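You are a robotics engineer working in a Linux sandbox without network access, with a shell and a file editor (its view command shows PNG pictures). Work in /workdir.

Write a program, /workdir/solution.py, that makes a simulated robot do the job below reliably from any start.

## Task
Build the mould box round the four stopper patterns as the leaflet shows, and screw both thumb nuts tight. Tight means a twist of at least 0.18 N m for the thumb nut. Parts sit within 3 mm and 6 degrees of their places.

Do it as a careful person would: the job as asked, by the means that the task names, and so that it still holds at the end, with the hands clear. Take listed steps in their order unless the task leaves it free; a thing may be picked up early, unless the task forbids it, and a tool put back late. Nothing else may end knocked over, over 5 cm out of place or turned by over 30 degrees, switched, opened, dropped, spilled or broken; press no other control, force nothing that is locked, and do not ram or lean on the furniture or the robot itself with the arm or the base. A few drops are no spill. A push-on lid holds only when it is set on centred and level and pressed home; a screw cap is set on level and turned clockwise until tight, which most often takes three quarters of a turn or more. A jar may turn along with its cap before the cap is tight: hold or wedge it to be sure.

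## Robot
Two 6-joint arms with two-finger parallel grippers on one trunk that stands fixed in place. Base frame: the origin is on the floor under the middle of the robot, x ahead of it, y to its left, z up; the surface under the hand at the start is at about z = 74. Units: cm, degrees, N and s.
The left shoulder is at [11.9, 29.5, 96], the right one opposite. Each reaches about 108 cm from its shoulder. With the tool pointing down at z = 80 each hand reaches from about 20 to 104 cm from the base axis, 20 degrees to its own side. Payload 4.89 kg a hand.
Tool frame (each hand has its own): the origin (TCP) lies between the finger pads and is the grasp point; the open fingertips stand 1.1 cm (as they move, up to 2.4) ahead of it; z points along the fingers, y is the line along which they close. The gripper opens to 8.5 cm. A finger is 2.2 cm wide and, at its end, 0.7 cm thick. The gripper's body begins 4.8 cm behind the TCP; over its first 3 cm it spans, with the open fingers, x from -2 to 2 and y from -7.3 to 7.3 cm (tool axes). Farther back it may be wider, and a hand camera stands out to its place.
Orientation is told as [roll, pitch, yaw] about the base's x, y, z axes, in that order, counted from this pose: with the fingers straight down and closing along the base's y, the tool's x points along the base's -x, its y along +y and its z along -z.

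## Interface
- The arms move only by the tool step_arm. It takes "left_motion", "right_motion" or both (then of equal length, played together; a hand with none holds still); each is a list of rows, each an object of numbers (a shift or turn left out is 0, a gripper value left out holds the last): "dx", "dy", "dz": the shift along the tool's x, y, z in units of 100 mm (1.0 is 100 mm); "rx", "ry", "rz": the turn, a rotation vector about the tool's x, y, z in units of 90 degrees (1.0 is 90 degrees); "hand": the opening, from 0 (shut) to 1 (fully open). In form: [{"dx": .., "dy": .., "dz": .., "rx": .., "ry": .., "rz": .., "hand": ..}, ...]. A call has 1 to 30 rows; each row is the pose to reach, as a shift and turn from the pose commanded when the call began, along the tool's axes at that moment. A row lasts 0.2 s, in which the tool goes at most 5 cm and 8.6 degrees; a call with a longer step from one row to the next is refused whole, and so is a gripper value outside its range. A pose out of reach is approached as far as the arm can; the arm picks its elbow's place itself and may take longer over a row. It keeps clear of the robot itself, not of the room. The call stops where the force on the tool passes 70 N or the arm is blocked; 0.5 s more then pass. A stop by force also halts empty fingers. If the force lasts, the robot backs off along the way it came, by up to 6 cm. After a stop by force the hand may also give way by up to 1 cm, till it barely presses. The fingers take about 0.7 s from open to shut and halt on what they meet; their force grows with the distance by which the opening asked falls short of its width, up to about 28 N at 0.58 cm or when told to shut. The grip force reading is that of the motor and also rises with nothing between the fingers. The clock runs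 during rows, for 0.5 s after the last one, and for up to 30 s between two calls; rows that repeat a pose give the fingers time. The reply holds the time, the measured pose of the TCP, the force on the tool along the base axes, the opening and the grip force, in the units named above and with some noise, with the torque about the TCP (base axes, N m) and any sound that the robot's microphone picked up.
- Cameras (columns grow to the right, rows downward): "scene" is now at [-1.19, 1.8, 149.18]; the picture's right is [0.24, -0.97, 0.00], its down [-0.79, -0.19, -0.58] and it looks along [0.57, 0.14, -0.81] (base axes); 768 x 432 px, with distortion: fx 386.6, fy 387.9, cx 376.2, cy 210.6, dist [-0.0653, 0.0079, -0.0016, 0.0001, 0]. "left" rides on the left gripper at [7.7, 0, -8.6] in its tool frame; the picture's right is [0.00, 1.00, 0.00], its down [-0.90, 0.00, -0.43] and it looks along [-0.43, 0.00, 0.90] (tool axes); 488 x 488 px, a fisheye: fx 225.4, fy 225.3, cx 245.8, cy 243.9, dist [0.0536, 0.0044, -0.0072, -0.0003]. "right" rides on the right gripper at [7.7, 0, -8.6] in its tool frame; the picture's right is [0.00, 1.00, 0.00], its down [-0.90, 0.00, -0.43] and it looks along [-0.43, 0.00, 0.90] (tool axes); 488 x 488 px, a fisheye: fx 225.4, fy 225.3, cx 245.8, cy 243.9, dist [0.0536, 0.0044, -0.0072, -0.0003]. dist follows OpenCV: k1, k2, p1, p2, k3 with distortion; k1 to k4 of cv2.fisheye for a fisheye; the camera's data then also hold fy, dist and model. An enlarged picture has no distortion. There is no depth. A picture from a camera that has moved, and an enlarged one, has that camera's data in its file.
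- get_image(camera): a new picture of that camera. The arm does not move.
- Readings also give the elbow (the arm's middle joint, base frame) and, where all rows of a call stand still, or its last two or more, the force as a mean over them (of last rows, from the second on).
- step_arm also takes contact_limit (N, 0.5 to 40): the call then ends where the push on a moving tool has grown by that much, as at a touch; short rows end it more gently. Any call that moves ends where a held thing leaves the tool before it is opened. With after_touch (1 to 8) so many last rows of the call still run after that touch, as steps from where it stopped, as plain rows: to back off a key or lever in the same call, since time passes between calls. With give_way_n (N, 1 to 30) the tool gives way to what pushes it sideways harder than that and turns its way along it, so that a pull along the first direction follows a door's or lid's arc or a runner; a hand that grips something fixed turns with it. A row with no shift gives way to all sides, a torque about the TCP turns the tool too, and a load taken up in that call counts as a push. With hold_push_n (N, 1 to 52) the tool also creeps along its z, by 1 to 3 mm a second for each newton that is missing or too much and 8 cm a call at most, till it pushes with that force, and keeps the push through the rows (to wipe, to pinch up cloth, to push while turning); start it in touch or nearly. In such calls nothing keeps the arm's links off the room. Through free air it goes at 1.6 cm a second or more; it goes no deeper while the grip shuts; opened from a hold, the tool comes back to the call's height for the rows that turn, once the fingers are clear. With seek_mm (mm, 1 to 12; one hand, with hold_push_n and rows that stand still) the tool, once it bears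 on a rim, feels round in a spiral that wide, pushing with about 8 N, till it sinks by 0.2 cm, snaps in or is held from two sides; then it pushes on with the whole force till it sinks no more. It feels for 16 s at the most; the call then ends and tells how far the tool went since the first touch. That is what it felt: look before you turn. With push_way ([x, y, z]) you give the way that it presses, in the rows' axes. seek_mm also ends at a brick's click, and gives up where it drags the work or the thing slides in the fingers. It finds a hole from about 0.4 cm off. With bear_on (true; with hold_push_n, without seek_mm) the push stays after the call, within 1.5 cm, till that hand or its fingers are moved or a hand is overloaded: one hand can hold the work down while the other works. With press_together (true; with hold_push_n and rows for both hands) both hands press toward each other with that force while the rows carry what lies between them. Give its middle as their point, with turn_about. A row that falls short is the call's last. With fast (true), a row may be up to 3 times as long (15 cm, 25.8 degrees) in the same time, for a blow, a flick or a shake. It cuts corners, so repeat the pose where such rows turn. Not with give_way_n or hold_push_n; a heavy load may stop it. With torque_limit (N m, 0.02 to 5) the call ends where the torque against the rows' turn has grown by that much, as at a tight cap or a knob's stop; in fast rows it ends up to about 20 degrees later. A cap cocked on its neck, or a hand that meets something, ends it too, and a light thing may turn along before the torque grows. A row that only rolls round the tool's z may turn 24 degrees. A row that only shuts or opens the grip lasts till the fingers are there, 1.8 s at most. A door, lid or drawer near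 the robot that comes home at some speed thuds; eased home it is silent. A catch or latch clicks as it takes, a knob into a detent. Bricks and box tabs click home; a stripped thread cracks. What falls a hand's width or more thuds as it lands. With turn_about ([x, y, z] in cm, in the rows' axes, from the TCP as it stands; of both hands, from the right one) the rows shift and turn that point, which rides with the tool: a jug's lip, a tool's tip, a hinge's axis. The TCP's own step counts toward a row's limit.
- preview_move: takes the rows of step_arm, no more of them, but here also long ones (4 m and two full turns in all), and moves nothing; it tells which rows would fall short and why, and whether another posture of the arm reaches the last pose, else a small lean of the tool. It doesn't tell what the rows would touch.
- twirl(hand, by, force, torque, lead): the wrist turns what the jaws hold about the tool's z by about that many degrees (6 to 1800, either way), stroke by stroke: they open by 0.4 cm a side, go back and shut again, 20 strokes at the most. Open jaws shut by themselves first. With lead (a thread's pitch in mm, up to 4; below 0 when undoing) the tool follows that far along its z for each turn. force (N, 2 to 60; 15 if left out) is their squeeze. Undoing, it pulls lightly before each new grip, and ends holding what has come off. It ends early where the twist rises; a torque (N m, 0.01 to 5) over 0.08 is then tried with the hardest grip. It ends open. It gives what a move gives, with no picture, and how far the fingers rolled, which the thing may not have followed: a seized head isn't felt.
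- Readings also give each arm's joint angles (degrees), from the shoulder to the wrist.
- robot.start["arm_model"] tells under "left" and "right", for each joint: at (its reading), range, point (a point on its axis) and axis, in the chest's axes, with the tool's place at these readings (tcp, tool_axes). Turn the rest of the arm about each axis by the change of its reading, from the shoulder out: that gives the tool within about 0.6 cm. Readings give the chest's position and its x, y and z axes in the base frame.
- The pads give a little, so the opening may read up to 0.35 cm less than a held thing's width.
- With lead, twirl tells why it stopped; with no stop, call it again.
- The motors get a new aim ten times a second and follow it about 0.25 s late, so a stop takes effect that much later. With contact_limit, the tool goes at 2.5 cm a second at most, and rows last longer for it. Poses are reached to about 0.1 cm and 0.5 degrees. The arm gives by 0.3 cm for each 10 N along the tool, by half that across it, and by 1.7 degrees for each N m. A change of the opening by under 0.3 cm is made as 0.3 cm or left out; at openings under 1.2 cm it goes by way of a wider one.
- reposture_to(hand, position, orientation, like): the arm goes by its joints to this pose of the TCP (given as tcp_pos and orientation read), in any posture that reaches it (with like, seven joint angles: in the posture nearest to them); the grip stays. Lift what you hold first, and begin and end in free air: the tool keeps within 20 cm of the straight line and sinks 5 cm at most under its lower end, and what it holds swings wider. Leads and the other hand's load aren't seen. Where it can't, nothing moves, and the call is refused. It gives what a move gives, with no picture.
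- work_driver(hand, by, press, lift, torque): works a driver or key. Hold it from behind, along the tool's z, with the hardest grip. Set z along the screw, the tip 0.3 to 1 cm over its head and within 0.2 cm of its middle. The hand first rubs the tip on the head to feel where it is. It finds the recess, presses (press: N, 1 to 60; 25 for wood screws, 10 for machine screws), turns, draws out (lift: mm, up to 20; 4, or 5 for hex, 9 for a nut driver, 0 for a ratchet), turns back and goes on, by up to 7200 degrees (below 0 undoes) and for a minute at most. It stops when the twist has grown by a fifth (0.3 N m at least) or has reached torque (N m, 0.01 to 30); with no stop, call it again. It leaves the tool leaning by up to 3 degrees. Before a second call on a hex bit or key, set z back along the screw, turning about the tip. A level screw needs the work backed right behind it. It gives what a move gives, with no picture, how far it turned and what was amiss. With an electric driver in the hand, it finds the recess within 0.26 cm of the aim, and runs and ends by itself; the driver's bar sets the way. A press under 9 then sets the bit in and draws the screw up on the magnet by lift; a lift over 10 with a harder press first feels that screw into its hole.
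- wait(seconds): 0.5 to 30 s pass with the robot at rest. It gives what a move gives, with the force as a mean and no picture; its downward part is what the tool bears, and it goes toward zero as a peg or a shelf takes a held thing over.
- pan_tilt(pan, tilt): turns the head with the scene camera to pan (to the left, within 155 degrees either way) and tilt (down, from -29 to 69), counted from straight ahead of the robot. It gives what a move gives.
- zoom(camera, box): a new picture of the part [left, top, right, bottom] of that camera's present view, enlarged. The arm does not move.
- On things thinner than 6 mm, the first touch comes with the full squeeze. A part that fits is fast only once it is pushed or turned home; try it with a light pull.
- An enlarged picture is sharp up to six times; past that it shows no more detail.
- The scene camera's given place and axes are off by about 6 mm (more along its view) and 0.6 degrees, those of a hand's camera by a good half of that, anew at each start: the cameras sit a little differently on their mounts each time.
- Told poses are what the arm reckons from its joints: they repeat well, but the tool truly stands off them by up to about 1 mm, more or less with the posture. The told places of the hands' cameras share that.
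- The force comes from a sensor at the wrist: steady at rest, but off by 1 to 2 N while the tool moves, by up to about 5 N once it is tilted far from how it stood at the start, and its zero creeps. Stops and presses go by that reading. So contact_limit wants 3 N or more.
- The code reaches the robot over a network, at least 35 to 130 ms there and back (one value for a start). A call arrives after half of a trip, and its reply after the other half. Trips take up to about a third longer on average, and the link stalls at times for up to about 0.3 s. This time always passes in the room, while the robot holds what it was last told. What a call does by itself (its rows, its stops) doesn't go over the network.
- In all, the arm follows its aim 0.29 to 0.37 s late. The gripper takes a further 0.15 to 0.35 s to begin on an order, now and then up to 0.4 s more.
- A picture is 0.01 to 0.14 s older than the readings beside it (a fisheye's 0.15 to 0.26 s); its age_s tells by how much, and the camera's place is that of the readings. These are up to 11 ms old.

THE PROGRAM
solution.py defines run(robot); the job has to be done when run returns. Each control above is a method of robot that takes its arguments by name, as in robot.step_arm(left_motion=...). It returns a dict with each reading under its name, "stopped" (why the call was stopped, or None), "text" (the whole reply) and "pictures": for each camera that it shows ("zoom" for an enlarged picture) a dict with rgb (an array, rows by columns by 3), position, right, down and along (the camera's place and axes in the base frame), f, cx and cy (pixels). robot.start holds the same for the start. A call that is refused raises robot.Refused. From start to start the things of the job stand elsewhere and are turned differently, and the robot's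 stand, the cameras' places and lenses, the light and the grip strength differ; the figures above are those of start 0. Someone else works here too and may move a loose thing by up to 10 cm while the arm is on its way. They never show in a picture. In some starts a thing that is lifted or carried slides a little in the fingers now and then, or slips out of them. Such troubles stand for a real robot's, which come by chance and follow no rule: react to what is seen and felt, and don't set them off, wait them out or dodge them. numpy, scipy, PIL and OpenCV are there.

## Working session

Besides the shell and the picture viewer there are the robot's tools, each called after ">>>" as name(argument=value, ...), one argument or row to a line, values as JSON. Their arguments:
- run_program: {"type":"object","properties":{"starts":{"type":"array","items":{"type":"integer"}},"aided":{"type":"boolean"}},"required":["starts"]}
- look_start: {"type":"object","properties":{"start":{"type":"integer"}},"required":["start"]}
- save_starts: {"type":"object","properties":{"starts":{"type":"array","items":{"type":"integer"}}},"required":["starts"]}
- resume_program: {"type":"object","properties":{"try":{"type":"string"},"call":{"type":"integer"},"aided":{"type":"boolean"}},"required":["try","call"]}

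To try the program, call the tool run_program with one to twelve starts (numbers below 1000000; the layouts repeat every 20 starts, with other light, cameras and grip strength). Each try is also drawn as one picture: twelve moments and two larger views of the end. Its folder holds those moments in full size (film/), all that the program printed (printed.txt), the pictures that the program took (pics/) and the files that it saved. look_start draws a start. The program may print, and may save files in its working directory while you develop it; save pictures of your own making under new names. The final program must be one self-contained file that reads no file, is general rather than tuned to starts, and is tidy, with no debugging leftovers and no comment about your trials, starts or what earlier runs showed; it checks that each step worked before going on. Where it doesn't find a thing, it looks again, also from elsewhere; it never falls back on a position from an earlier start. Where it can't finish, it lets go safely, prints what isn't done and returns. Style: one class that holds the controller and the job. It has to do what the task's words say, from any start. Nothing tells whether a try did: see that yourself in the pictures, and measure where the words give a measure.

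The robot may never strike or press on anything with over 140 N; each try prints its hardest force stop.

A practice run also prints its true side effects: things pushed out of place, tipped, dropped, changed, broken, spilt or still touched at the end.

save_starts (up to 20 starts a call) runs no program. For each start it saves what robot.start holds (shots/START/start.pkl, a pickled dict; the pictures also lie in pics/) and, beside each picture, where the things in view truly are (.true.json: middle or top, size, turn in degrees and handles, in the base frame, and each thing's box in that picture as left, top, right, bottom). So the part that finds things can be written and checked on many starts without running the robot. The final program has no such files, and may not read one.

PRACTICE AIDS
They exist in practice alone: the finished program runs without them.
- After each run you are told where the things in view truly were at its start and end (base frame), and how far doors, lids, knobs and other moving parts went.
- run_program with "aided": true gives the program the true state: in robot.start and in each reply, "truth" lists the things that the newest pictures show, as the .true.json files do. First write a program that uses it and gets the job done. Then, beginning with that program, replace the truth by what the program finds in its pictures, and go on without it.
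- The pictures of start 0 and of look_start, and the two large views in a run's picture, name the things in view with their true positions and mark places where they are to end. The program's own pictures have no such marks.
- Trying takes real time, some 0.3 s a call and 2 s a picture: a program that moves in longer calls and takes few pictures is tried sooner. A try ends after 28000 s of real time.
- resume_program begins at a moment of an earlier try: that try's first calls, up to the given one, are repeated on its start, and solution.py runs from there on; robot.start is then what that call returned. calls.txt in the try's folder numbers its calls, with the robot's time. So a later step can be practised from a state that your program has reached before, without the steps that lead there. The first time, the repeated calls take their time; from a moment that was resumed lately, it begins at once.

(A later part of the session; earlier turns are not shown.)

View /workdir/view/a.png

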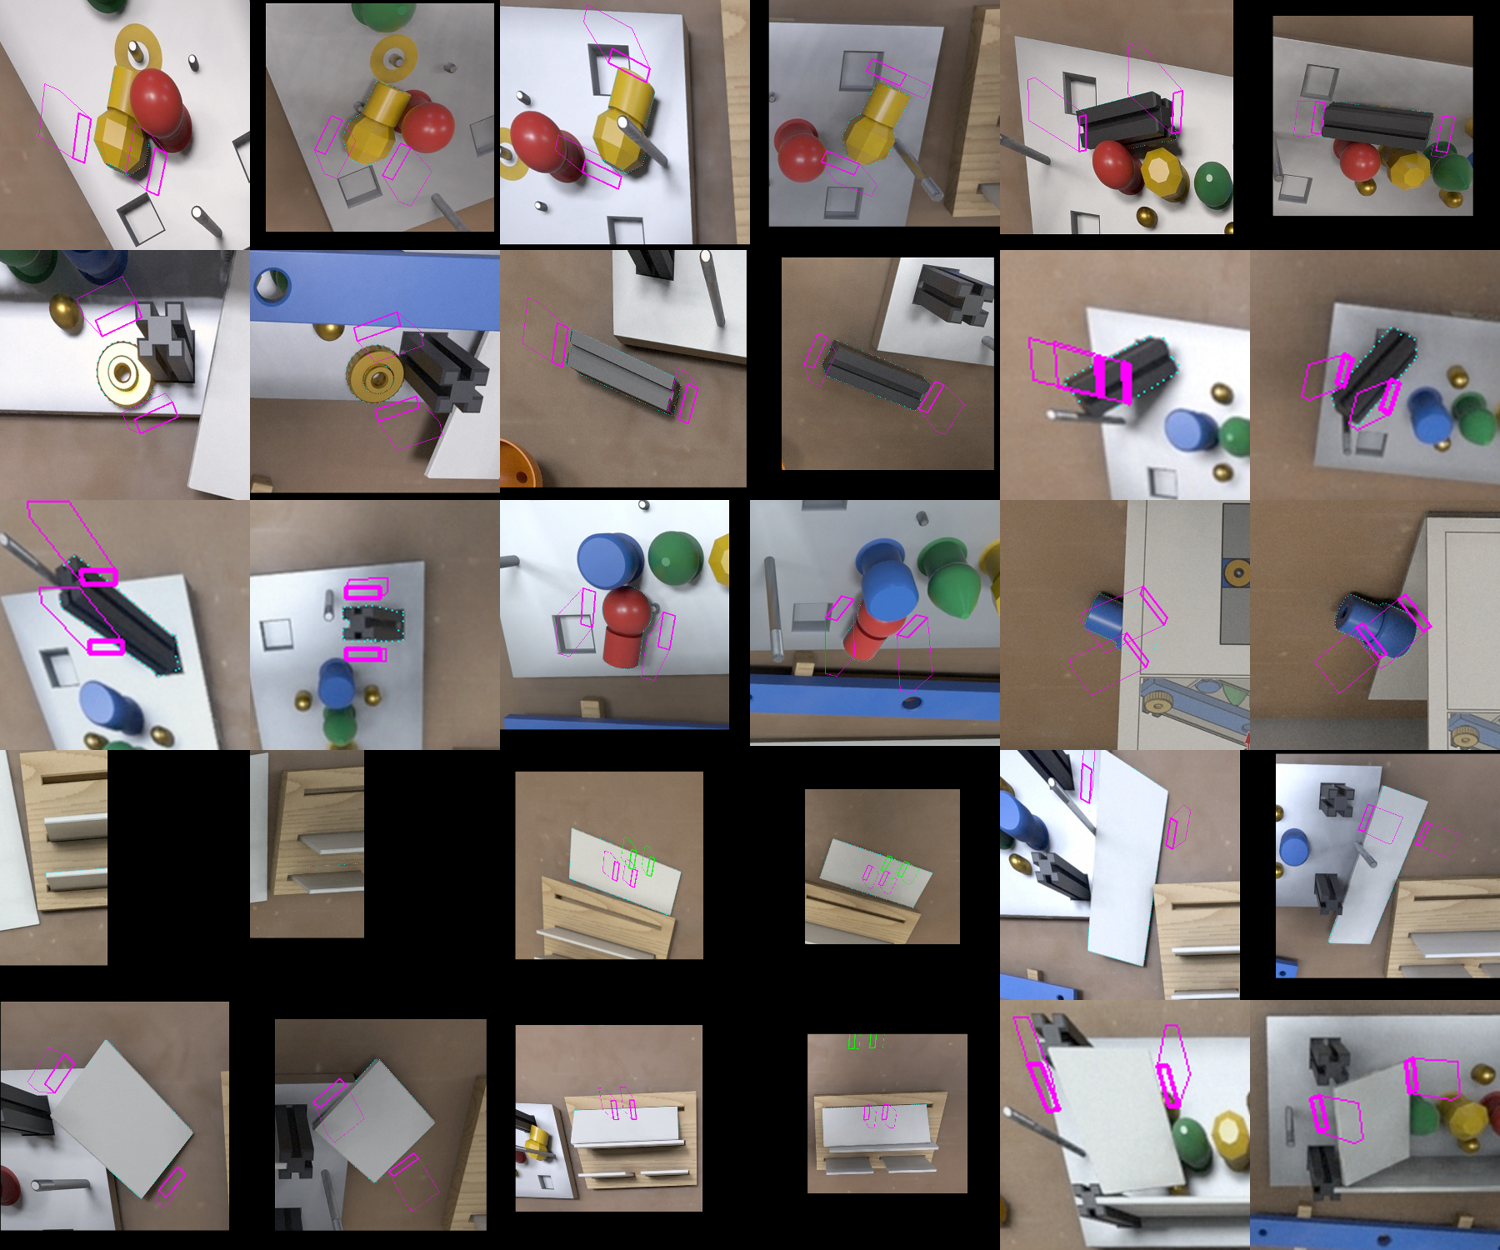

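```bash
cd /workdir && wc -l src/*.py && cat build.sh && sed -n 1,330p src/a_core.py
```

```text
  1246 src/a_core.py
   825 src/b_job.py
    57 src/dev.py
  2128 total
#!/bin/bash
# build.sh [final | path/to/experiment.py]
cd /workdir
if [ "$1" = final ]; then cat src/a_core.py src/b_job.py | grep -v '# DEV$' > solution.py
else cat src/a_core.py src/b_job.py src/dev.py $1 > solution.py; fi
python -c "import ast;ast.parse(open('solution.py').read())" && python -m pyflakes solution.py 2>/dev/null | head
"""Builds the mould box of the leaflet with two arms and their hand cameras.

Lengths are in cm and angles in degrees. A pose is a 4 x 4 matrix. A part's own
frame has its origin in the middle of its foot and z upward, as it is built in.
"""
import re
from collections import Counter
from functools import lru_cache
from itertools import combinations, product, takewhile
from types import SimpleNamespace

import cv2
import numpy as np
from scipy import ndimage
from scipy.optimize import least_squares
from scipy.spatial import ConvexHull
from scipy.spatial.transform import Rotation

# ---------------------------------------------------------------------- geometry

UP = np.array([0.0, 0.0, 1.0])
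TOOL_DOWN = np.diag([-1.0, 1.0, -1.0])


def turn(vector):
    return Rotation.from_rotvec(np.asarray(vector, float), degrees=True).as_matrix()


def turn_vector(matrix):
    return Rotation.from_matrix(matrix[:3, :3]).as_rotvec(degrees=True)


def pose(place=(0, 0, 0), axes=np.eye(3)):
    matrix = np.eye(4)
    matrix[:3, :3], matrix[:3, 3] = axes, place
    return matrix


def upright(x, y, z, yaw=0.0):
    return pose((x, y, z), turn((0, 0, yaw)))


def nudge(step):
    """The pose of a shift (first three numbers) and a rotation vector (last three)."""
    return pose(step[:3], turn(step[3:]))


def step_of(frame):
    return np.r_[frame[:3, 3], turn_vector(frame)]


def raised(frame, height):
    return pose(height * UP) @ frame


def inverse(frame):
    return pose(-frame[:3, :3].T @ frame[:3, 3], frame[:3, :3].T)


def carry(frame, points):
    return np.asarray(points, float) @ frame[:3, :3].T + frame[:3, 3]


def yaw_of(frame):
    return np.degrees(np.arctan2(frame[1, 0], frame[0, 0]))


def tilt_of(frame):
    return np.degrees(np.arccos(np.clip(frame[2, 2], -1, 1)))


def wrap(angle, period=360.0):
    return (angle + period / 2) % period - period / 2


def gap(first, second):
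    """The distance of two poses, seen from above."""
    return float(np.hypot(*(first[:2, 3] - second[:2, 3])))


def circle(radius, z, x=0.0, y=0.0, count=40):
    angle = np.linspace(0, 2 * np.pi, count, endpoint=False)
    return np.c_[x + radius * np.cos(angle), y + radius * np.sin(angle), np.full(count, z)]


def rectangle(half_x, half_y, z, x=0.0, y=0.0):
    return np.array([(x + i * half_x, y + j * half_y, z)
                     for i, j in ((1, 1), (-1, 1), (-1, -1), (1, -1))], float)


def lathe(profile, x=0.0, y=0.0, count=40):
    """The corners of a convex body of revolution, from its (radius, z) profile."""
    return np.vstack([circle(radius, z, x, y, count) for radius, z in profile])


def block(half_x, half_y, low, high, x=0.0, y=0.0, bevel=0.0):
    levels = [(0, low), (0, high)] if not bevel else [
        (bevel, low), (0, low + bevel), (0, high - bevel), (bevel, high)]
    return np.vstack([rectangle(half_x - cut, half_y - cut, z, x, y) for cut, z in levels])


# ---------------------------------------------------------------------- the kit

TABLE = 74.0
DECK = 1.8                          # the top of the base plate, over its foot
QUARTERS = ((1, 1), (-1, 1), (-1, -1), (1, -1))
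RING_X = (-5.1, -1.7, 1.7, 5.1)
DOME_PINS = [(3.4 * i, 2.72 * j) for i, j in QUARTERS]
POCKET_X, POCKET_Y, POCKET_DEPTH = 8.5, 4.2, 1.0
POCKETS = [(POCKET_X * i, POCKET_Y * j) for i, j in QUARTERS]
STUD_X, STUD_TOP = 11.2, 9.7
WALL_HEIGHT, BAR_HEIGHT = 6.0, 1.0
SHANK = lathe([(1.06, 0), (1.06, 1.9)])


def shape(name, colour, solids, marks=(), bores=(), fold=0, foot=0.0, pinch=(0, 0, 0), rests=(0, 87), tilts=None):
    """A kind of part: convex solids, closed lines on its top and bottom faces, and bores as (radius, x).

    After fold degrees it looks the same again (0 if round), and it is laid out foot cm over
    the table. pinch tells how wide it is where it is gripped, how high up that is, and how
    far the fingertips reach past there. rests are the tilts at which it lies still on the table,
    and tilts (about its x and y) those at which it is looked for after a fall."""
    corners = np.vstack(solids)
    half, height = np.abs(corners[:, :2]).max(0), corners[:, 2].max()
    bores = [[circle(radius, z, x) for z in (0, height)] for radius, x in bores]
    return SimpleNamespace(name=name, colour=colour, solids=solids, corners=corners, bores=bores, fold=fold,
                           marks=list(marks) + sum(bores, []), foot=foot, half=half, height=height, rests=rests,
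                           tilts=tilts or [(tilt, 0) for tilt in range(0, 91 if fold >= 90 else 181, 30)],
                           width=pinch[0], waist=pinch[1], bite=pinch[2], size=max(half[0], height / 2),
                           flat=fold == 180, ends_alike=fold >= 90)


def wall(name, half, pinch):
    return shape(name, "white", [block(half, 0.205, 0, WALL_HEIGHT)], fold=180, foot=0.5, pinch=pinch, rests=(0, 90),
                 marks=[rectangle(half, 0.205, z) for z in (0, WALL_HEIGHT)], tilts=[(0, 0), (45, 0), (90, 0)])


def octagon(profile):
    return lathe(profile, count=8) @ turn((0, 0, 22.5))


PLATE = shape("base plate", "white", [block(12.785, 6.78, DECK - 0.01, DECK)], fold=180, marks=(
    [circle(1.33, DECK, x) for x in RING_X] + [rectangle(1.15, 1.15, DECK, x, y) for x, y in POCKETS]))
STUDS = shape("studs", "white", [lathe([(0.3, DECK), (0.3, STUD_TOP)], i * STUD_X, count=12) for i in (-1, 1)])
PINS = shape("pins", "white", [lathe([(0.3, DECK), (0.3, DECK + 1.05)], x, count=12) for x in RING_X]
             + [lathe([(0.26, DECK), (0.26, DECK + 0.7)], x, y, count=12) for x, y in DOME_PINS])
PATTERNS = {
    "red": shape("ball pattern", "red", pinch=(2.72, 3.05, 1.1), solids=[SHANK, lathe(
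        [(1.38 * np.sin(a), 3.05 + 1.38 * np.cos(a)) for a in np.linspace(0.05, 2.6, 16)])]),
    "yellow": shape("faceted pattern", "yellow", pinch=(2.6, 3.05, 1.1), fold=45, marks=[octagon([(0.71, 4.45)])],
                    solids=[SHANK, octagon([(1.0, 1.9), (1.43, 2.53), (1.43, 3.59), (0.71, 4.45)])],
                    rests=(0, 87, 180)),
    "green": shape("pointed pattern", "green", pinch=(2.62, 2.7, 1.1), solids=[SHANK, lathe(
        [(1.0, 1.9), (1.23, 2.15), (1.32, 2.6), (1.2, 3.2), (0.95, 3.8), (0.18, 5.03)])]),
    "blue": shape("drum pattern", "blue", pinch=(2.68, 2.8, 1.1), rests=(0, 87, 180), solids=[SHANK, lathe(
        [(1.06, 1.85), (1.35, 2.0), (1.35, 3.52), (1.16, 3.91)])]),
}
DOME = shape("locating dome", "yellow", pinch=(1.38, 0.75, 0.45), rests=(0, 90), tilts=[(0, 0), (90, 0)],
             solids=[lathe([(0.68, 0)] + [(0.68 * np.cos(a), 1.19 + 0.58 * np.sin(a))
                                          for a in np.linspace(0, 1.5, 7)])])
POST = shape("corner post", "black", pinch=(2.0, 5.7, 1.2), fold=90, rests=(0, 90), solids=[
    block(0.5, 0.5, 0, 7.0)] + [block(0.375, 0.375, 0, 7.0, 0.625 * i, 0.625 * j, bevel=0.15) for i, j in QUARTERS])
LONG_WALL = wall("long wall", 7.91, pinch=(0.4, 4.9, 1.1))
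SHORT_WALL = wall("short wall", 3.61, pinch=(0.4, 5.3, 0.7))
WALLS = (LONG_WALL, SHORT_WALL)
BAR = shape("clamp bar", "blue", [block(12.79, 1.405, 0, BAR_HEIGHT)], pinch=(2.8, 0.5, 0.8), fold=180, foot=1.2,
            bores=((0.7, 0), (0.48, -STUD_X), (0.48, STUD_X)), rests=(0, 90),
            tilts=[(0, 0), (90, 0), (0, 10), (0, 22), (60, 15)])
NUT = shape("thumb nut", "yellow", pinch=(2.72, 0.9, 0.55), rests=(0, 90, 180),
            marks=[circle(0.44, 1.39), circle(0.75, 0)],
            solids=[lathe([(0.75, 0), (0.75, 0.39)]), lathe([(1.41, 0.39), (1.41, 1.32), (1.34, 1.39)])])
FUNNEL = shape("funnel", "orange", pinch=(4.38, 3.75, 1.0), rests=(0, 62, 180), marks=[circle(2.07, 4.24)],
               solids=[lathe([(0.51, 0), (0.51, 1.3)]), lathe([(0.7, 1.3), (2.2, 3.23), (2.2, 4.24)])])
RACK = shape("rack", "wood", [block(10.0, 6.4, -0.5, 1.4)])
SLOTS = [(LONG_WALL, 0, 4.4), (LONG_WALL, 0, 0), (SHORT_WALL, -4.8, -4.4), (SHORT_WALL, 4.8, -4.4)]
RACKED = shape("racked walls", "white", [kind.corners + (x, y, 0) for kind, x, y in SLOTS], fold=180, foot=0.5)
LOOSE_KINDS = [BAR, FUNNEL, *PATTERNS.values(), NUT, POST, DOME]


def placed(kind, frame):
    return [carry(frame, solid) for solid in kind.solids]


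def solids_of(things):
    return [solid for kind, frame in things for solid in placed(kind, frame)]


def middle_of(kind, frame):
    return carry(frame, (0, 0, kind.height / 2))


def heights(kind, frame):
    return carry(frame, kind.corners)[:, 2]


def turned(kind, vector):
    """A turn about the part's middle, in its own frame."""
    return pose((0, 0, kind.height / 2), turn(vector)) @ pose((0, 0, -kind.height / 2))


def on_table(kind, frame):
    return raised(frame, TABLE - heights(kind, frame).min())


def levelled(kind, frame):
    """The pose, turned about the part's middle till its axis is plumb or the nearest of its flat sides is level."""
    axis, middle = np.abs(frame[2, :3]).argmax() if kind.ends_alike else 2, middle_of(kind, frame)
    swing, _ = Rotation.align_vectors(UP, np.copysign(1, frame[2, axis]) * frame[:3, axis])
    return pose(middle, swing.as_matrix()) @ pose(-middle) @ frame


def spins(kind):
    """The turns of a part's frame that leave its shape as it is."""
    flips = [pose(), turned(kind, (180, 0, 0))][:1 + kind.ends_alike]
    return [flip @ upright(0, 0, 0, angle) for flip, angle in product(flips, range(0, 360, kind.fold or 15))]


def is_home(kind, place, frame):
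    """Whether a part's pose is within the allowed distance and tilt of its place."""
    return (np.linalg.norm(middle_of(kind, place) - middle_of(kind, frame)) < 0.28
            and tilt_of(inverse(place) @ frame) < 5)


def leaflet(colours):
    """The seats on the plate for each of the leaflet's steps, given the colours of the plate's rings.

    A seat's pose is that of the gripped part, with the fingers closing along its y. It may
    be turned by the turns. The part is caught depth cm over it, the hand keeps aside of
    the part's axis by that much along the plate's y, and it may lean if it is roomy."""
    def seat(kind, x, y, z, depth, yaw=0.0, turns=(0, 180), aside=0.0, roomy=False):
        return SimpleNamespace(kind=kind, pose=upright(x, y, z, yaw), depth=depth, turns=turns,
                               aside=aside, roomy=roomy, filled=False)

    rim = DECK + WALL_HEIGHT
    top = rim + BAR_HEIGHT
    return [[seat(PATTERNS[colour], x, 0, DECK, 1.05, 22.5 * (colour == "yellow"))
             for colour, x in zip(colours, RING_X)],
            [seat(DOME, x, y, DECK, 0.7, 90, aside=0.4 * np.sign(y)) for x, y in DOME_PINS],
            [seat(POST, x, y, DECK - POCKET_DEPTH, POCKET_DEPTH, turns=range(0, 360, 90)) for x, y in POCKETS],
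            [seat(LONG_WALL, 0, i * POCKET_Y, DECK, WALL_HEIGHT, roomy=True) for i in (-1, 1)]
            + [seat(SHORT_WALL, i * POCKET_X, 0, DECK, WALL_HEIGHT, 90, roomy=True) for i in (-1, 1)],
            [seat(BAR, 0, 0, rim, STUD_TOP - rim, roomy=True)],
            [seat(NUT, i * STUD_X, 0, top, STUD_TOP - top, turns=range(0, 360, 30)) for i in (-1, 1)],
            [seat(FUNNEL, 0, 0, top - 1.3, 1.3, turns=range(0, 360, 30), roomy=True)]]


# ---------------------------------------------------------------------- the arms

SIDES = {"left": 1, "right": -1}
WIDE_OPEN = 8.5
GAPE = 1.4          # how much wider than a part the fingers open
MOUNT = pose((7.68, 0, -8.555), turn((0, -25.54, 0)) @ turn((0, 0, 90)))     # a hand's camera, as told


def other_side(side):
    return "left" if side == "right" else "right"


def tip_reach(opening):
    """How far the fingertips stand ahead of the TCP."""
    return float(np.interp(opening, (0.5, 1.45, 2.65, 4.43, 6.05, 8.53), (2.44, 2.42, 2.38, 2.19, 1.87, 1.07)))


def finger_solids(opening):
    """Pads, their backs and the linkages, in the tool frame."""
    tip, inner, solids = tip_reach(opening), opening / 2, []
    for side in (-1, 1):
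        linkage = [(1.5, inner, tip - 3.8), (1.5, inner + 1.4, tip - 3.7), (1.3, inner + 3.3, tip - 4.3),
                   (1.9, inner / 2, -3.6), (1.3, 7.0, -7.0), (1.5, 6.8, -8.2), (2.0, 0.5, -8.2)]
        solids += [block(1.1, 0.35, tip - 3.8, tip, y=side * (inner + 0.35)),
                   block(0.8, 0.35, tip - 4.2, tip - 0.6, y=side * (inner + 1.05)),
                   np.array([(i * x, side * y, z) for x, y, z in linkage for i in (-1, 1)])]
    return solids


PALM = block(1.5, 2.0, -8.0, -4.6)
HAND_BODY = [PALM, lathe([(3.8, -22.0), (3.8, -10.0)], count=12),
             block(1.3, 1.8, -12.0, -8.2, x=-4.3), block(1.8, 1.4, -12.0, -8.2, x=8.1)]


def edge_points(solid, spacing=1.0):
    """Points along the edges of a convex solid."""
    edges = {tuple(sorted(pair)) for face in ConvexHull(solid).simplices for pair in combinations(face, 2)}
    points = np.vstack([np.linspace(solid[i], solid[j], int(np.linalg.norm(solid[i] - solid[j]) / spacing) + 2)
                        for i, j in edges])
    return points[np.unique(np.round(points / (0.6 * spacing)), axis=0, return_index=True)[1]]


@lru_cache(maxsize=None)
def hand_points(opening):
    return np.vstack([edge_points(solid, 0.9) for solid in finger_solids(opening)]
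                     + [edge_points(solid, 2.5) for solid in HAND_BODY])


def box_points(low, high, spacing):
    """Points all over the faces of a box."""
    grid = np.array(list(product(*(np.linspace(a, b, int(np.ceil((b - a) / spacing)) + 1) for a, b in zip(low, high)))))
    return grid[(np.isclose(grid, low) | np.isclose(grid, high)).any(1)]


@lru_cache(maxsize=None)
def pad_points(opening):
    """Points all over the pads and their backs, in the tool frame."""
    solids = finger_solids(opening)
    return np.vstack([box_points(solid.min(0), solid.max(0), 0.55) for solid in solids[:2] + solids[3:5]])


def hand_pose(place, yaw, lean=0.0):
    """The tool pointing down, with its fingertips swung ahead about their closing line by lean."""
    return pose(place, turn((0, 0, yaw)) @ turn((0, -lean, 0)) @ TOOL_DOWN)


def posture(side, tool):
    """How the arm stands with the tool at a pose: what is left of its reach and of its wrist's
    roll, the tool's yaw counted on from the arm's heading, and the wrist's joints."""
    shoulder = np.array([6.0, 42.0 * SIDES[side], 96.0])
    wrist = tool[:3, 3] - 24.2 * tool[:3, 2]
    out = wrist - shoulder
    heading = np.arctan2(out[1], out[0]) + SIDES[side] * np.arcsin(13.4 / max(np.hypot(*out[:2]), 13.4))
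    across = np.array([-np.sin(heading), np.cos(heading), 0.0])
    link = np.cross(tool[:3, 2], across)
    link /= np.linalg.norm(link)
    forearm = wrist - 10 * link + 13.4 * SIDES[side] * across
    span = np.linalg.norm(forearm - shoulder)
    roll = np.degrees(np.arccos(np.clip(-link @ tool[:3, 0], -1, 1)))
    twist = wrap(np.degrees(np.arctan2(-tool[0, 1], tool[1, 1]) - heading))
    return SimpleNamespace(reach=min(81.7 - span, span - 21), roll=175 - max(roll, abs(twist)),
                           yaw=np.degrees(heading) + twist, joints=np.array([wrist, wrist - 10 * link, forearm]))
```

```bash
cd /workdir && sed -n 330,790p src/a_core.py
```

```text
def reachable(side, tool):
    arm = posture(side, tool)
    return arm.reach > 1.0 and arm.roll > 8


def strain(side, tool):
    """A cost that rises as the arm nears its limits or reaches across to the other side."""
    arm = posture(side, tool)
    return (2 * ramp(arm.reach, 8, 1) + ramp(arm.roll, 60, 8) + 0.2 * ramp(arm.roll, 175, 60)
            + 3 * ramp(tool[1, 3] * SIDES[side], 0, -45))


def crowding(room):
    """A cost that rises as the room round the hand shrinks."""
    return float(np.interp(room, (-3, 0, 0.4, 1.0, 2.0), (60, 25, 8, 1.5, 0)))


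def pinching(room):
    """The like for the room round the pads, where that is known exactly."""
    return float(np.interp(room, (-1, -0.1, 0, 0.1, 0.25, 0.6), (80, 30, 14, 7, 2, 0)))


def pulled_in(side, tool):
    """The pose, shifted toward the shoulder as far as the arm's reach calls for."""
    inward = np.array([6.0, 42.0 * SIDES[side], tool[2, 3]]) - tool[:3, 3]
    for _ in range(4):
        short = 0.9 - posture(side, tool).reach
        if short < 0.01 or np.linalg.norm(inward) < 50:
            break
        tool = pose(short * inward / np.linalg.norm(inward)) @ tool
    return tool


def between(side, start, goal, stride=4.0):
    """Poses from start to goal, a row apart, that keep the wrist's roll within its range."""
    yaws = [posture(side, tool).yaw for tool in (start, goal)]
    swings = [turn_vector(turn((0, 0, -yaw)) @ tool[:3, :3] @ TOOL_DOWN) for yaw, tool in zip(yaws, (start, goal))]
    shift, swing = goal[:3, 3] - start[:3, 3], swings[1] - swings[0]
    count = int(max(np.linalg.norm(shift) / stride, np.hypot(yaws[1] - yaws[0], np.linalg.norm(swing)) / 7.8)) + 1
    return [pose(start[:3, 3] + share * shift, turn((0, 0, yaws[0] + share * (yaws[1] - yaws[0])))
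                 @ turn(swings[0] + share * swing) @ TOOL_DOWN) for share in np.arange(1, count + 1) / count]


def route(side, start, goal, z, back):
    """Poses that go up to the level z, across (back cm nearer to the robot) and down to the goal."""
    high = [raised(tool, max(z - tool[2, 3], 0)) for tool in (start, goal)]
    near = [pose((-np.clip(tool[0, 3] - 60, 0, back), 0, 0)) @ tool for tool in high]
    corners = [start, high[0], near[0], near[1], high[1], goal]
    return [pulled_in(side, tool) for first, second in zip(corners, corners[1:])
            if second is goal or not np.allclose(first, second) for tool in between(side, first, second)]


# ---------------------------------------------------------------------- grips


def pinch_pose(kind, slant, pitch=0.0, aside=0.0):
    """The tool's pose in the frame of a part that it grips.

    Both are tipped about the closing line: the part by pitch, and the tool by slant. A slanting
    hand grips near the pads' lower corner, and a part on its side is gripped well off its foot."""
    corner = 0.7 * np.clip(slant / 30, -1, 1)
    waist = max(kind.waist, 1.1) if 45 < abs(pitch) < 135 else kind.waist
    pad = np.array([corner + aside, 0, tip_reach(kind.width) - kind.bite])
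    return hand_pose((0, 0, waist), 0, pitch + slant) @ pose(-pad)


def edge_pinch(kind):
    """The tool's pose in the frame of a flat part that it grips by its long edges, near one end."""
    place = (min(kind.half[0] - 0.7, 5.0), tip_reach(kind.height) - kind.half[1] + 0.05, kind.height / 2)
    return pose(place, turn((90, 0, 0)))


def fingertips(opening):
    return rectangle(1.1, opening / 2 + 0.7, tip_reach(opening))


def grasp_of(width, cost=0.0, **others):
    """A way to take hold of a part, which is as wide as that between the fingers.

    spin turns the part's frame so that the fingers close along its y, or along its z if they take it
    edgewise. The part is tipped by pitch and the tool by slant. steps counts how often the part has to be
    laid down before it can be brought upright. A rough grasp only serves to get the part into the open,
    with the tool set off by shift along its y. With a way, the part is not lifted but dragged that far."""
    return SimpleNamespace(**{"width": width, "cost": cost, "opening": width + GAPE, "spin": pose(), "edgewise": False,
                              "pitch": 0, "slant": 0, "steps": 0, "rough": False, "shift": 0, "way": None, **others})


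def grasps(kind, frame):
    """The ways to grip a part squarely where it rests, the handiest first."""
    found = []
    for spin in spins(kind):
        up = (frame @ spin)[2, :3]
        if kind.flat and up[1] > 0.993:
            found.append(grasp_of(kind.height, 12, spin=spin, edgewise=True, steps=1))
        if abs(up[1]) < (0.75 if kind.flat else 0.14):
            pitch = np.degrees(np.arctan2(-up[0], up[2]))
            for slant in range(-45, 46, 15):
                steps = int((abs(wrap(pitch + slant)) + 38) // 90)
                found.append(grasp_of(kind.width, 12 * steps + abs(slant) / 10 + 10 * up[1] ** 2,
                                      spin=spin, slant=slant, pitch=pitch, steps=steps))
    return sorted(found, key=lambda grasp: grasp.cost)


def pinch_lines(kind):
    """The lines through a part along which flat pads hold it, as middle, direction and length (own frame)."""
    centre, sizes = np.array([0, 0, kind.height / 2]), np.r_[2 * kind.half, kind.height]
    if not kind.ends_alike:
        lines = [(kind.waist * UP, spin[:3, 1], kind.width) for spin in spins(kind)]
        return lines + [(centre, way * UP, kind.height) for way in (-1, 1) if kind is not FUNNEL]
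    lines = []
    for axis in np.flatnonzero(sizes < WIDE_OPEN - 1):
        spans = np.clip(sizes / 2 - 0.4, 0, 8) * (np.arange(3) != axis) * (sizes > 2.9)
        for offset in product(*(np.linspace(-span, span, 2 * int(np.ceil(span / 1.4)) + 1) for span in spans)):
            lines += [(centre + offset, way * np.eye(3)[axis], sizes[axis]) for way in (-1, 1)]
    return lines


def lays(kind, grip):
    """How a held part may be turned to rest on the table, with the tool pointing down more or less."""
    def askew(rest):
        tool = rest @ inverse(grip)
        return tool[2, 2] + 0.3 * abs(tool[2, 1])

    rests = [min((turned(kind, (tilt, 0, 0)) @ spin for spin in spins(kind)), key=askew) for tilt in kind.rests]
    return [rest for rest in rests if askew(rest) < -0.54]


def rough_grasps(kind, frame):
    """All sorts of ways to get the pads on a part that lies awkwardly, each with its pinch, the surest first."""
    found, corners = [], carry(frame, kind.corners)
    for (point, line, width), slant in product(pinch_lines(kind), range(-45, 46, 15)):
        closing, point = frame[:3, :3] @ line, carry(frame, point)
        if abs(closing[2]) > 0.75:
            continue
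        ahead = turn(slant * closing) @ (closing[2] * closing - UP) / np.sqrt(1 - closing[2] ** 2)
        axes = np.c_[np.cross(closing, ahead), closing, ahead]
        if not lays(kind, inverse(pose(point, axes)) @ frame):
            continue
        lopsided = np.linalg.norm(point - middle_of(kind, frame)) / 4
        for aside, (bite, risk) in product((0, -0.7, 0.7), ((1.0, 0), (0.5, 1), (0.15, 4), (0, 9))):
            tool = pose(point, axes) @ pose((aside, 0, bite - tip_reach(width)))
            if carry(tool, fingertips(width))[:, 2].min() > TABLE - 0.02:
                cost = abs(slant) / 15 + 6 * closing[2] ** 2 + lopsided + 2 * abs(aside) + risk
                found += [(grasp_of(width, cost + tight, opening=width + gape, shift=shift, rough=True),
                           inverse(frame) @ tool)
                          for gape, shift, tight in ((1.2, 0, 0), (0.55, 0, 2), (0.75, 0.22, 3), (0.75, -0.22, 3))]
    return sorted(found, key=lambda option: option[0].cost)


def pressing_poses(kind, frame):
    """The tool's two poses with the fingertips on the upper face of a wall, where it will not tip it."""
    normal = frame[:3, 1] * np.sign(frame[2, 1])
    slope = np.hypot(*normal[:2])
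    down = turn((0, 0, yaw_of(frame) + 90))[:, 0] if slope < 0.06 else normal * (1, 1, 0) / slope
    out = (slope > 0.06) * (0.3 * ((carry(frame, kind.corners) - middle_of(kind, frame)) @ down).max() + 1.1)
    tips = middle_of(kind, frame) + out * down + UP * (0.205 - max(out - 1.1, 0) * slope) / normal[2]
    return [hand_pose(tips + tip_reach(2) * UP, np.degrees(np.arctan2(down[1], down[0])) + yaw) for yaw in (0, 180)]


def squared(kind, frame):
    """The pose that a part takes between the pads: turned about its waist till its y is level, if it nearly is."""
    if abs(frame[2, 1]) > 0.14:
        return frame
    waist = carry(frame, (0, 0, kind.waist))
    swing = turn(np.degrees(frame[2, 1]) * np.cross(UP, frame[:3, 1]))
    return pose(waist, swing) @ pose(-waist) @ frame


def is_aloft(kind, frame):
    """Whether a part rests on the plate or on something else as high."""
    return heights(kind, frame).min() > TABLE + 1.5


def gripping_pose(kind, frame, grasp, pinch):
    """The part's pose as it is gripped and the tool's, with the fingertips kept off what the part lies on."""
    if grasp.rough:
        return frame, frame @ pinch @ pose((0, grasp.shift, 0))
    frame = squared(kind, frame @ grasp.spin)
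    ground = heights(kind, frame).min() if is_aloft(kind, frame) else TABLE
    sunk = ground + (0.05 if grasp.edgewise else 0.15) - carry(frame @ pinch, fingertips(grasp.width))[:, 2].min()
    return frame, raised(frame @ pinch, max(sunk, 0))


def drawn_back(tool, distance):
    """The tool drawn off a part, as near to straight up as its fingers allow."""
    way = UP - tool[2, 1] * tool[:3, 1]
    return pose(distance * way / way[2]) @ tool


def meeting(kind, giver, taker, grip):
    """Where two slanting hands meet to pass on a flat part that the giver holds by its edges.

    Gives the giver's pose, and the taker's in the frame of the held part."""
    options = []
    for flip, roll, yaw in product((0, 180), (-45, 45), range(0, 360, 15)):
        side_up = turned(kind, (flip, 0, 0))
        pinch = side_up @ pose((min(edge_pinch(kind)[0, 3] - 4.6, 0), 0, 0)) @ pinch_pose(kind, 0)
        frame = upright(58, 0, TABLE + 28, yaw) @ pose(axes=turn((roll, 0, 0))) @ side_up
        tools = {giver: frame @ inverse(grip), taker: frame @ pinch}
        if all(tool[2, 2] < -0.5 and tool[1, 2] * SIDES[side] < -0.45 and reachable(side, tool)
               for side, tool in tools.items()):
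            options.append((sum(strain(side, tool) for side, tool in tools.items()), tools[giver], pinch))
    if not options:
        raise RuntimeError(f"the hands cannot pass the {kind.name} on")
    return min(options, key=lambda option: option[0])[1:]


def slide_spread(kind):
    """How far a part may have slid in the fingers. A dome is too small to tell its depth and tilt by."""
    return np.array((0.05, 0.1, 0.3, 1.5, 1.5, 0) if kind is DOME else (0.3, 0.2, 0.3, 5, 5, 0.5))


def threading(kind, depth):
    """The poses, in its seat's frame, by which a wall enters its two slots one end after the other."""
    half, poses = kind.half[0], []
    for inward, first, second in ((0.15, 0.45, 1.5), (0.15, -0.6, 0.45), (-0.04, -0.6, 0.45),
                                  (-0.1, -0.6, -0.3), (0, -0.9, -0.9)):
        slope = np.degrees(np.arcsin((second - first) / (2 * half)))
        poses.append(pose((inward - half, 0, depth + first), turn((0, -slope, 0))) @ pose((half, 0, 0)))
    return poses


# ---------------------------------------------------------------------- pictures


def ramp(value, start, end):
    return np.clip((value - start) / (end - start), 0, 1)


def table_tone(rgb):
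    """The table's log colour in a picture, or None where little of the table shows."""
    log = np.log(cv2.blur(rgb, (5, 5))[::4, ::4] + 6.0).reshape(-1, 3)
    red, blue = log[:, 0] - log[:, 1], log[:, 2] - log[:, 1]
    brown = (red > 0.06) & (red < 0.45) & (blue < -0.06) & (blue > -0.4) & (log[:, 1] > 3.7)
    brown &= np.abs(red + blue) < 0.14
    if brown.mean() < 0.25:
        return None
    return np.array([np.median(channel[brown]) for channel in (red, blue, log[:, 1])])


def roughness(image):
    return np.sqrt(np.maximum(cv2.blur(image * image, (5, 5)) - cv2.blur(image, (5, 5)) ** 2, 0))


def dip(view, image):
    """How far each pixel lies below what is round it, for spots as small as the parts."""
    size = int(np.clip(4.5 * view.focal / max(view.told[2, 3] - TABLE - 8, 8), 15, 400))
    return cv2.morphologyEx(image, cv2.MORPH_BLACKHAT, np.ones((size, size), np.uint8))


def colour_score(view, colour):
    """How well each pixel has the colour, from 0 to 1, judged against the table's tone."""
    if colour not in view.scores:
        red, blue, light = view.tones
        warmth, edge = red - blue, red - 0.32 + 0.17 * blue
        view.scores[colour] = {
            "red": lambda: ramp(red, 0.4, 0.65) * ramp(blue, -0.55, -0.35) * ramp(blue, 0.3, 0.15),
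            "green": lambda: ramp(red, -0.05, -0.3) * ramp(blue, -0.05, -0.2),
            "blue": lambda: ramp(blue, 0.2, 0.36) * ramp(red, 0.1, -0.05),
            "orange": lambda: ramp(edge, -0.08, 0.02) * ramp(blue, -0.25, -0.45),
            "yellow": lambda: ramp(edge, 0.04, -0.04) * ramp(red, -0.25, -0.1) * np.maximum(
                ramp(blue, -0.45, -0.7), ramp(blue, -0.2, -0.3) * ramp(light, 0.65, 0.8)),
            "black": lambda: (ramp(np.hypot(red, blue), 0.5, 0.35)
                              * np.maximum(ramp(light, -0.45, -0.8), ramp(warmth, 0.2, 0.1) * ramp(light, 0.25, 0.05))
                              * ramp(dip(view, cv2.blur(light + 1.5 * warmth, (3, 3))), 0.3, 0.6)),
            "white": lambda: (ramp(np.hypot(red, blue), 0.24, 0.14) * ramp(light, -0.5, -0.25)),
            "table": lambda: (ramp(warmth, 0.08, 0.14) * ramp(warmth, 0.62, 0.54)
                              * ramp(np.abs(red + blue), 0.12, 0.08)
                              * ramp(light, -0.9, -0.7) * ramp(light, 0.5, 0.4) * ramp(roughness(light), 0.13, 0.08)),
        }[colour]().astype(np.float32)
    return view.scores[colour]


def project(view, points):
    local = carry(view.sight, points)
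    return view.focal * local[..., :2] / np.maximum(local[..., 2:], 1.0) + view.centre


def point_at(view, pixel, z):
    """Where a pixel's ray meets the level z."""
    camera = inverse(view.sight)
    ray = camera[:3, :3] @ np.r_[(np.asarray(pixel) - view.centre) / view.focal, 1.0]
    return camera[:3, 3] + ray * (z - camera[2, 3]) / min(ray[2], -1e-3)


def paint(mask, outlines):
    for outline in outlines:
        hull = cv2.convexHull(np.clip(outline, -2e4, 2e4).astype(np.float32))
        cv2.fillConvexPoly(mask, np.round(hull[:, 0] * 16).astype(np.int32), 1, shift=4)
    return mask


def cover(view, solids):
    """The pixels that the solids (base frame) cover, with a small rim."""
    outlines = [project(view, solid) for solid in solids if carry(view.sight, solid)[:, 2].min() > 1]
    rim = 2 * int(1.5 + view.focal / 300) + 1
    return cv2.dilate(paint(np.zeros(view.free.shape, np.uint8), outlines), np.ones((rim, rim)))


def hide(view, solids):
    """The view with the solids masked out as well."""
    return SimpleNamespace(**{**vars(view), "free": view.free * (1 - cover(view, solids))})


def hide_nearer(view, solids, point):
    """The view with those of the solids masked out that may stand in front of a point."""
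    eye = inverse(view.sight)[:3, 3]
    return hide(view, [solid for solid in solids if solid[:, 2].max() > point[2] - 0.3
                       and np.linalg.norm(solid - eye, axis=1).min() < np.linalg.norm(point - eye)])


def pick_pixels(image, pixels):
    pixels = np.asarray(pixels, np.float32)
    return cv2.remap(image, pixels[..., 0], pixels[..., 1], cv2.INTER_LINEAR)


def match(view, kind, frame, slack):
    """Slides the part's silhouette over its colour, by up to slack cm.

    Gives how well it fills the silhouette and no more (1 at best) and the shifted pose,
    or None where too little of the place shows."""
    middle = middle_of(kind, frame)
    depth = carry(view.sight, middle)[2]
    if depth < 4:
        return None
    shrink = min(1.0, min(16, 30 / slack) * depth / view.focal)
    per_cm = shrink * view.focal / depth
    outlines = [project(view, carry(frame, solid)) * shrink for solid in kind.solids]
    rim, room = int(0.45 * per_cm + 1.5), int(slack * per_cm + 1)
    low = np.floor(np.vstack(outlines).min(0)) - rim - 1
    size = (np.ceil(np.vstack(outlines).max(0)) + rim + 2 - low).astype(int)
    if size.max() > 1500 or (low + size < 0).any() or (low > shrink * np.array(view.free.shape[::-1])).any():
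        return None
    inside = paint(np.zeros(size[::-1], np.uint8), [outline - low for outline in outlines])
    around = cv2.dilate(inside, cv2.getStructuringElement(cv2.MORPH_ELLIPSE, (2 * rim + 1,) * 2)) - inside
    warp = np.array([[shrink, 0, room - low[0]], [0, shrink, room - low[1]]])
    score, free = (cv2.warpAffine(image, warp, tuple(int(n) for n in size + 2 * room))
                   for image in (colour_score(view, kind.colour), view.free))
    means, shown = [], []
    for region in (inside.astype(np.float32), around.astype(np.float32)):
        seen = cv2.matchTemplate(free, region, cv2.TM_CCORR)
        means.append(cv2.matchTemplate(score * free, region, cv2.TM_CCORR) / np.maximum(seen, 1))
        shown.append(seen / region.sum())
    if shown[0][room, room] < 0.55 or shown[1][room, room] < 0.25:
        return None
    quality = np.where((shown[0] > 0.5) & (shown[1] > 0.2), means[0] - 1.8 * means[1], -1)
    row, column = np.unravel_index(quality.argmax(), quality.shape)
    pixel = project(view, middle) + np.array([column - room, row - room]) / shrink
    return float(quality.max()), pose(point_at(view, pixel, middle[2]) - middle) @ frame


def along_loop(loop, flat, spacing):
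    """Evenly spread points of a closed line and the normals of its picture there."""
    ahead = np.roll(flat, -1, 0) - flat
    length = np.linalg.norm(ahead, axis=1) + 1e-9
    marks = np.arange(spacing / 2, min(length.sum(), 6000), spacing)
    starts = np.cumsum(length) - length
    leg = np.searchsorted(starts, marks, side="right") - 1
    share = ((marks - starts[leg]) / length[leg])[:, None]
    normal = ahead[leg][:, ::-1] * (1, -1) / length[leg, None]
    return loop[leg] * (1 - share) + np.roll(loop, -1, 0)[leg] * share, normal


def outside(outline, pixels):
    """How far the pixels lie outside the convex hull of an outline, below 0 if within."""
    corners = cv2.convexHull(outline.astype(np.float32))[:, 0]
    outward = (np.roll(corners, -1, 0) - corners)[:, ::-1] * (1, -1)
    outward /= np.linalg.norm(outward, axis=1, keepdims=True) + 1e-9
    return (pixels @ outward.T - (corners * outward).sum(1)).max(1)


def trace(view, kind, frame, spacing=4.0):
    """The points of a part where the view shows an edge, their normals in the picture,
    and whether each lies on the silhouette (its normal then points outward)."""
    def flat(points):
        return project(view, carry(frame, points))

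    found, outlines = [], [flat(solid) for solid in kind.solids]
    for solid, outline in zip(kind.solids, outlines):
        hull = cv2.convexHull(outline.astype(np.float32), returnPoints=False)[:, 0]
        points, normals = along_loop(solid[hull], outline[hull], spacing)
        keep = np.ones(len(points), bool)
        for other in outlines:
            keep &= other is outline or outside(other, flat(points) + 1.5 * normals) > 1.0
        found.append((points[keep], normals[keep], np.ones(keep.sum(), bool)))
    eye = inverse(view.sight @ frame)[2, 3]
    for mark in kind.marks:
        if eye > kind.height if mark[0, 2] > 0 else eye < 0:
            points, normals = along_loop(mark, flat(mark), spacing)
            found.append((points, normals, np.zeros(len(points), bool)))
    for far, near in (bore if eye > 0 else bore[::-1] for bore in kind.bores):
        points, normals = along_loop(far, flat(far), spacing)
        keep = outside(flat(near), flat(points)) < -1.0
        found.append((points[keep], normals[keep], np.zeros(keep.sum(), bool)))
    points, normals, outer = (np.concatenate(column) for column in zip(*found))
    shown = pick_pixels(view.free, project(view, carry(frame, points))[None])[0] > 0.99
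    return points[shown], normals[shown], outer[shown]


def find_edges(view, kind, frame, radius):
    """Looks for each traced point's edge within radius pixels along its normal.

    Gives the points, the normals, the edges' pixels and a weight (0 where there is none)."""
    points, normals, outer = trace(view, kind, frame)
    if len(points) < 4:
        return np.zeros((0, 3)), np.zeros((0, 2)), np.zeros((0, 2)), np.zeros(0)
    pixels = project(view, carry(frame, points))
    steps = np.arange(-radius - 3, radius + 3.1, 0.5)
    lines = pixels[:, None] + steps[:, None] * normals[:, None]
    tangents = normals[:, None, ::-1] * (1, -1)
    root = np.sqrt(sum(pick_pixels(view.rgb, lines + side * tangents) + 6.0 for side in (-1, 0, 1)) / 3 / view.light)
    colours = 2 * root - root.mean(2, keepdims=True)
    slope = np.linalg.norm(ndimage.gaussian_filter1d(colours, 1.5, axis=1, order=1), axis=2) * 2
    own = pick_pixels(colour_score(view, kind.colour), lines)
    drop = np.roll(own, 5, 1) - np.roll(own, -5, 1)
    merit = np.sqrt(slope) * np.where(outer[:, None], np.clip(0.35 + drop, 0.1, 1), 1)
    merit *= np.exp(-0.5 * (steps / (0.5 + radius)) ** 2) * (np.abs(steps) <= radius)
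    merit *= (slope >= np.roll(slope, 1, 1)) & (slope >= np.roll(slope, -1, 1))
    merit *= pick_pixels(view.free, lines) > 0.99
    rows, best = np.arange(len(points)), np.clip(merit.argmax(1), 1, len(steps) - 2)
    before, peak, after = (slope[rows, best + i] for i in (-1, 0, 1))
    offset = steps[best] + 0.25 * np.clip((before - after) / (before - 2 * peak + after - 1e-9), -1, 1)
    return points, normals, pixels + offset[:, None] * normals, ramp(peak, 0.012, 0.04) * (merit.max(1) > 0)


def fit(views, kind, frame, spread, search=0.25, base_axes=False):
    """Pulls a part's pose onto the edges in the views.

    spread holds how far each of its six freedoms (about its middle, in its own or the base's axes)
    may be off, search how far the edges may be. Gives the pose and the share of edges that agree,
    which is lowered where those disagree that tell how far along its x the part lies."""
    stiffness = 1 / np.maximum(np.asarray(spread, float), 1e-4) ** 2
    centre = pose((0, 0, kind.height / 2), frame[:3, :3].T if base_axes else np.eye(3))
    total, current, support = np.zeros(6), frame, 0.0
    for share in (1.0, 0.6, 0.35, 0.2, 0.0, 0.0) if views else ():
        sightings = []
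        for view in views:
            depth = max(carry(view.sight, current[:3, 3])[2], 4.0)
            radius = max(2.5, share * search * view.focal / depth)
            sightings.append((view, radius, *find_edges(view, kind, current, radius)))
        for _ in range(3):
            curvature, pull, agreed, telling = np.diag(stiffness), -stiffness * total, [], []
            for view, radius, points, normals, edges, weight in sightings:
                local = carry(view.sight @ current, points)
                miss = ((edges - project(view, carry(current, points))) * normals).sum(1)
                towards = np.c_[normals, -(normals * local[:, :2]).sum(1) / local[:, 2]]
                towards = towards * view.focal / local[:, 2:] @ (view.sight @ current @ centre)[:3, :3]
                slope = np.c_[towards, np.radians(np.cross(carry(inverse(centre), points), towards))]
                agreed.append((np.abs(miss) < 1.0 + view.focal / 1500) & (weight > 0))
                telling.append((towards @ centre[0, :3]) ** 2)
                weight = weight / (1 + (3 * miss / radius) ** 2) / 4
                curvature = curvature + slope.T @ (slope * weight[:, None])
                pull = pull + slope.T @ (weight * miss)
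            total = total + np.linalg.solve(curvature, pull)
            current = frame @ centre @ nudge(total) @ inverse(centre)
        agreed, telling = np.concatenate(agreed), np.concatenate(telling)
        support = agreed.sum() / max(len(agreed), 25)
        support = min(support, (support + telling[agreed].sum() / (telling.sum() + 1e-9)) / 2)
    return current, float(support)
```

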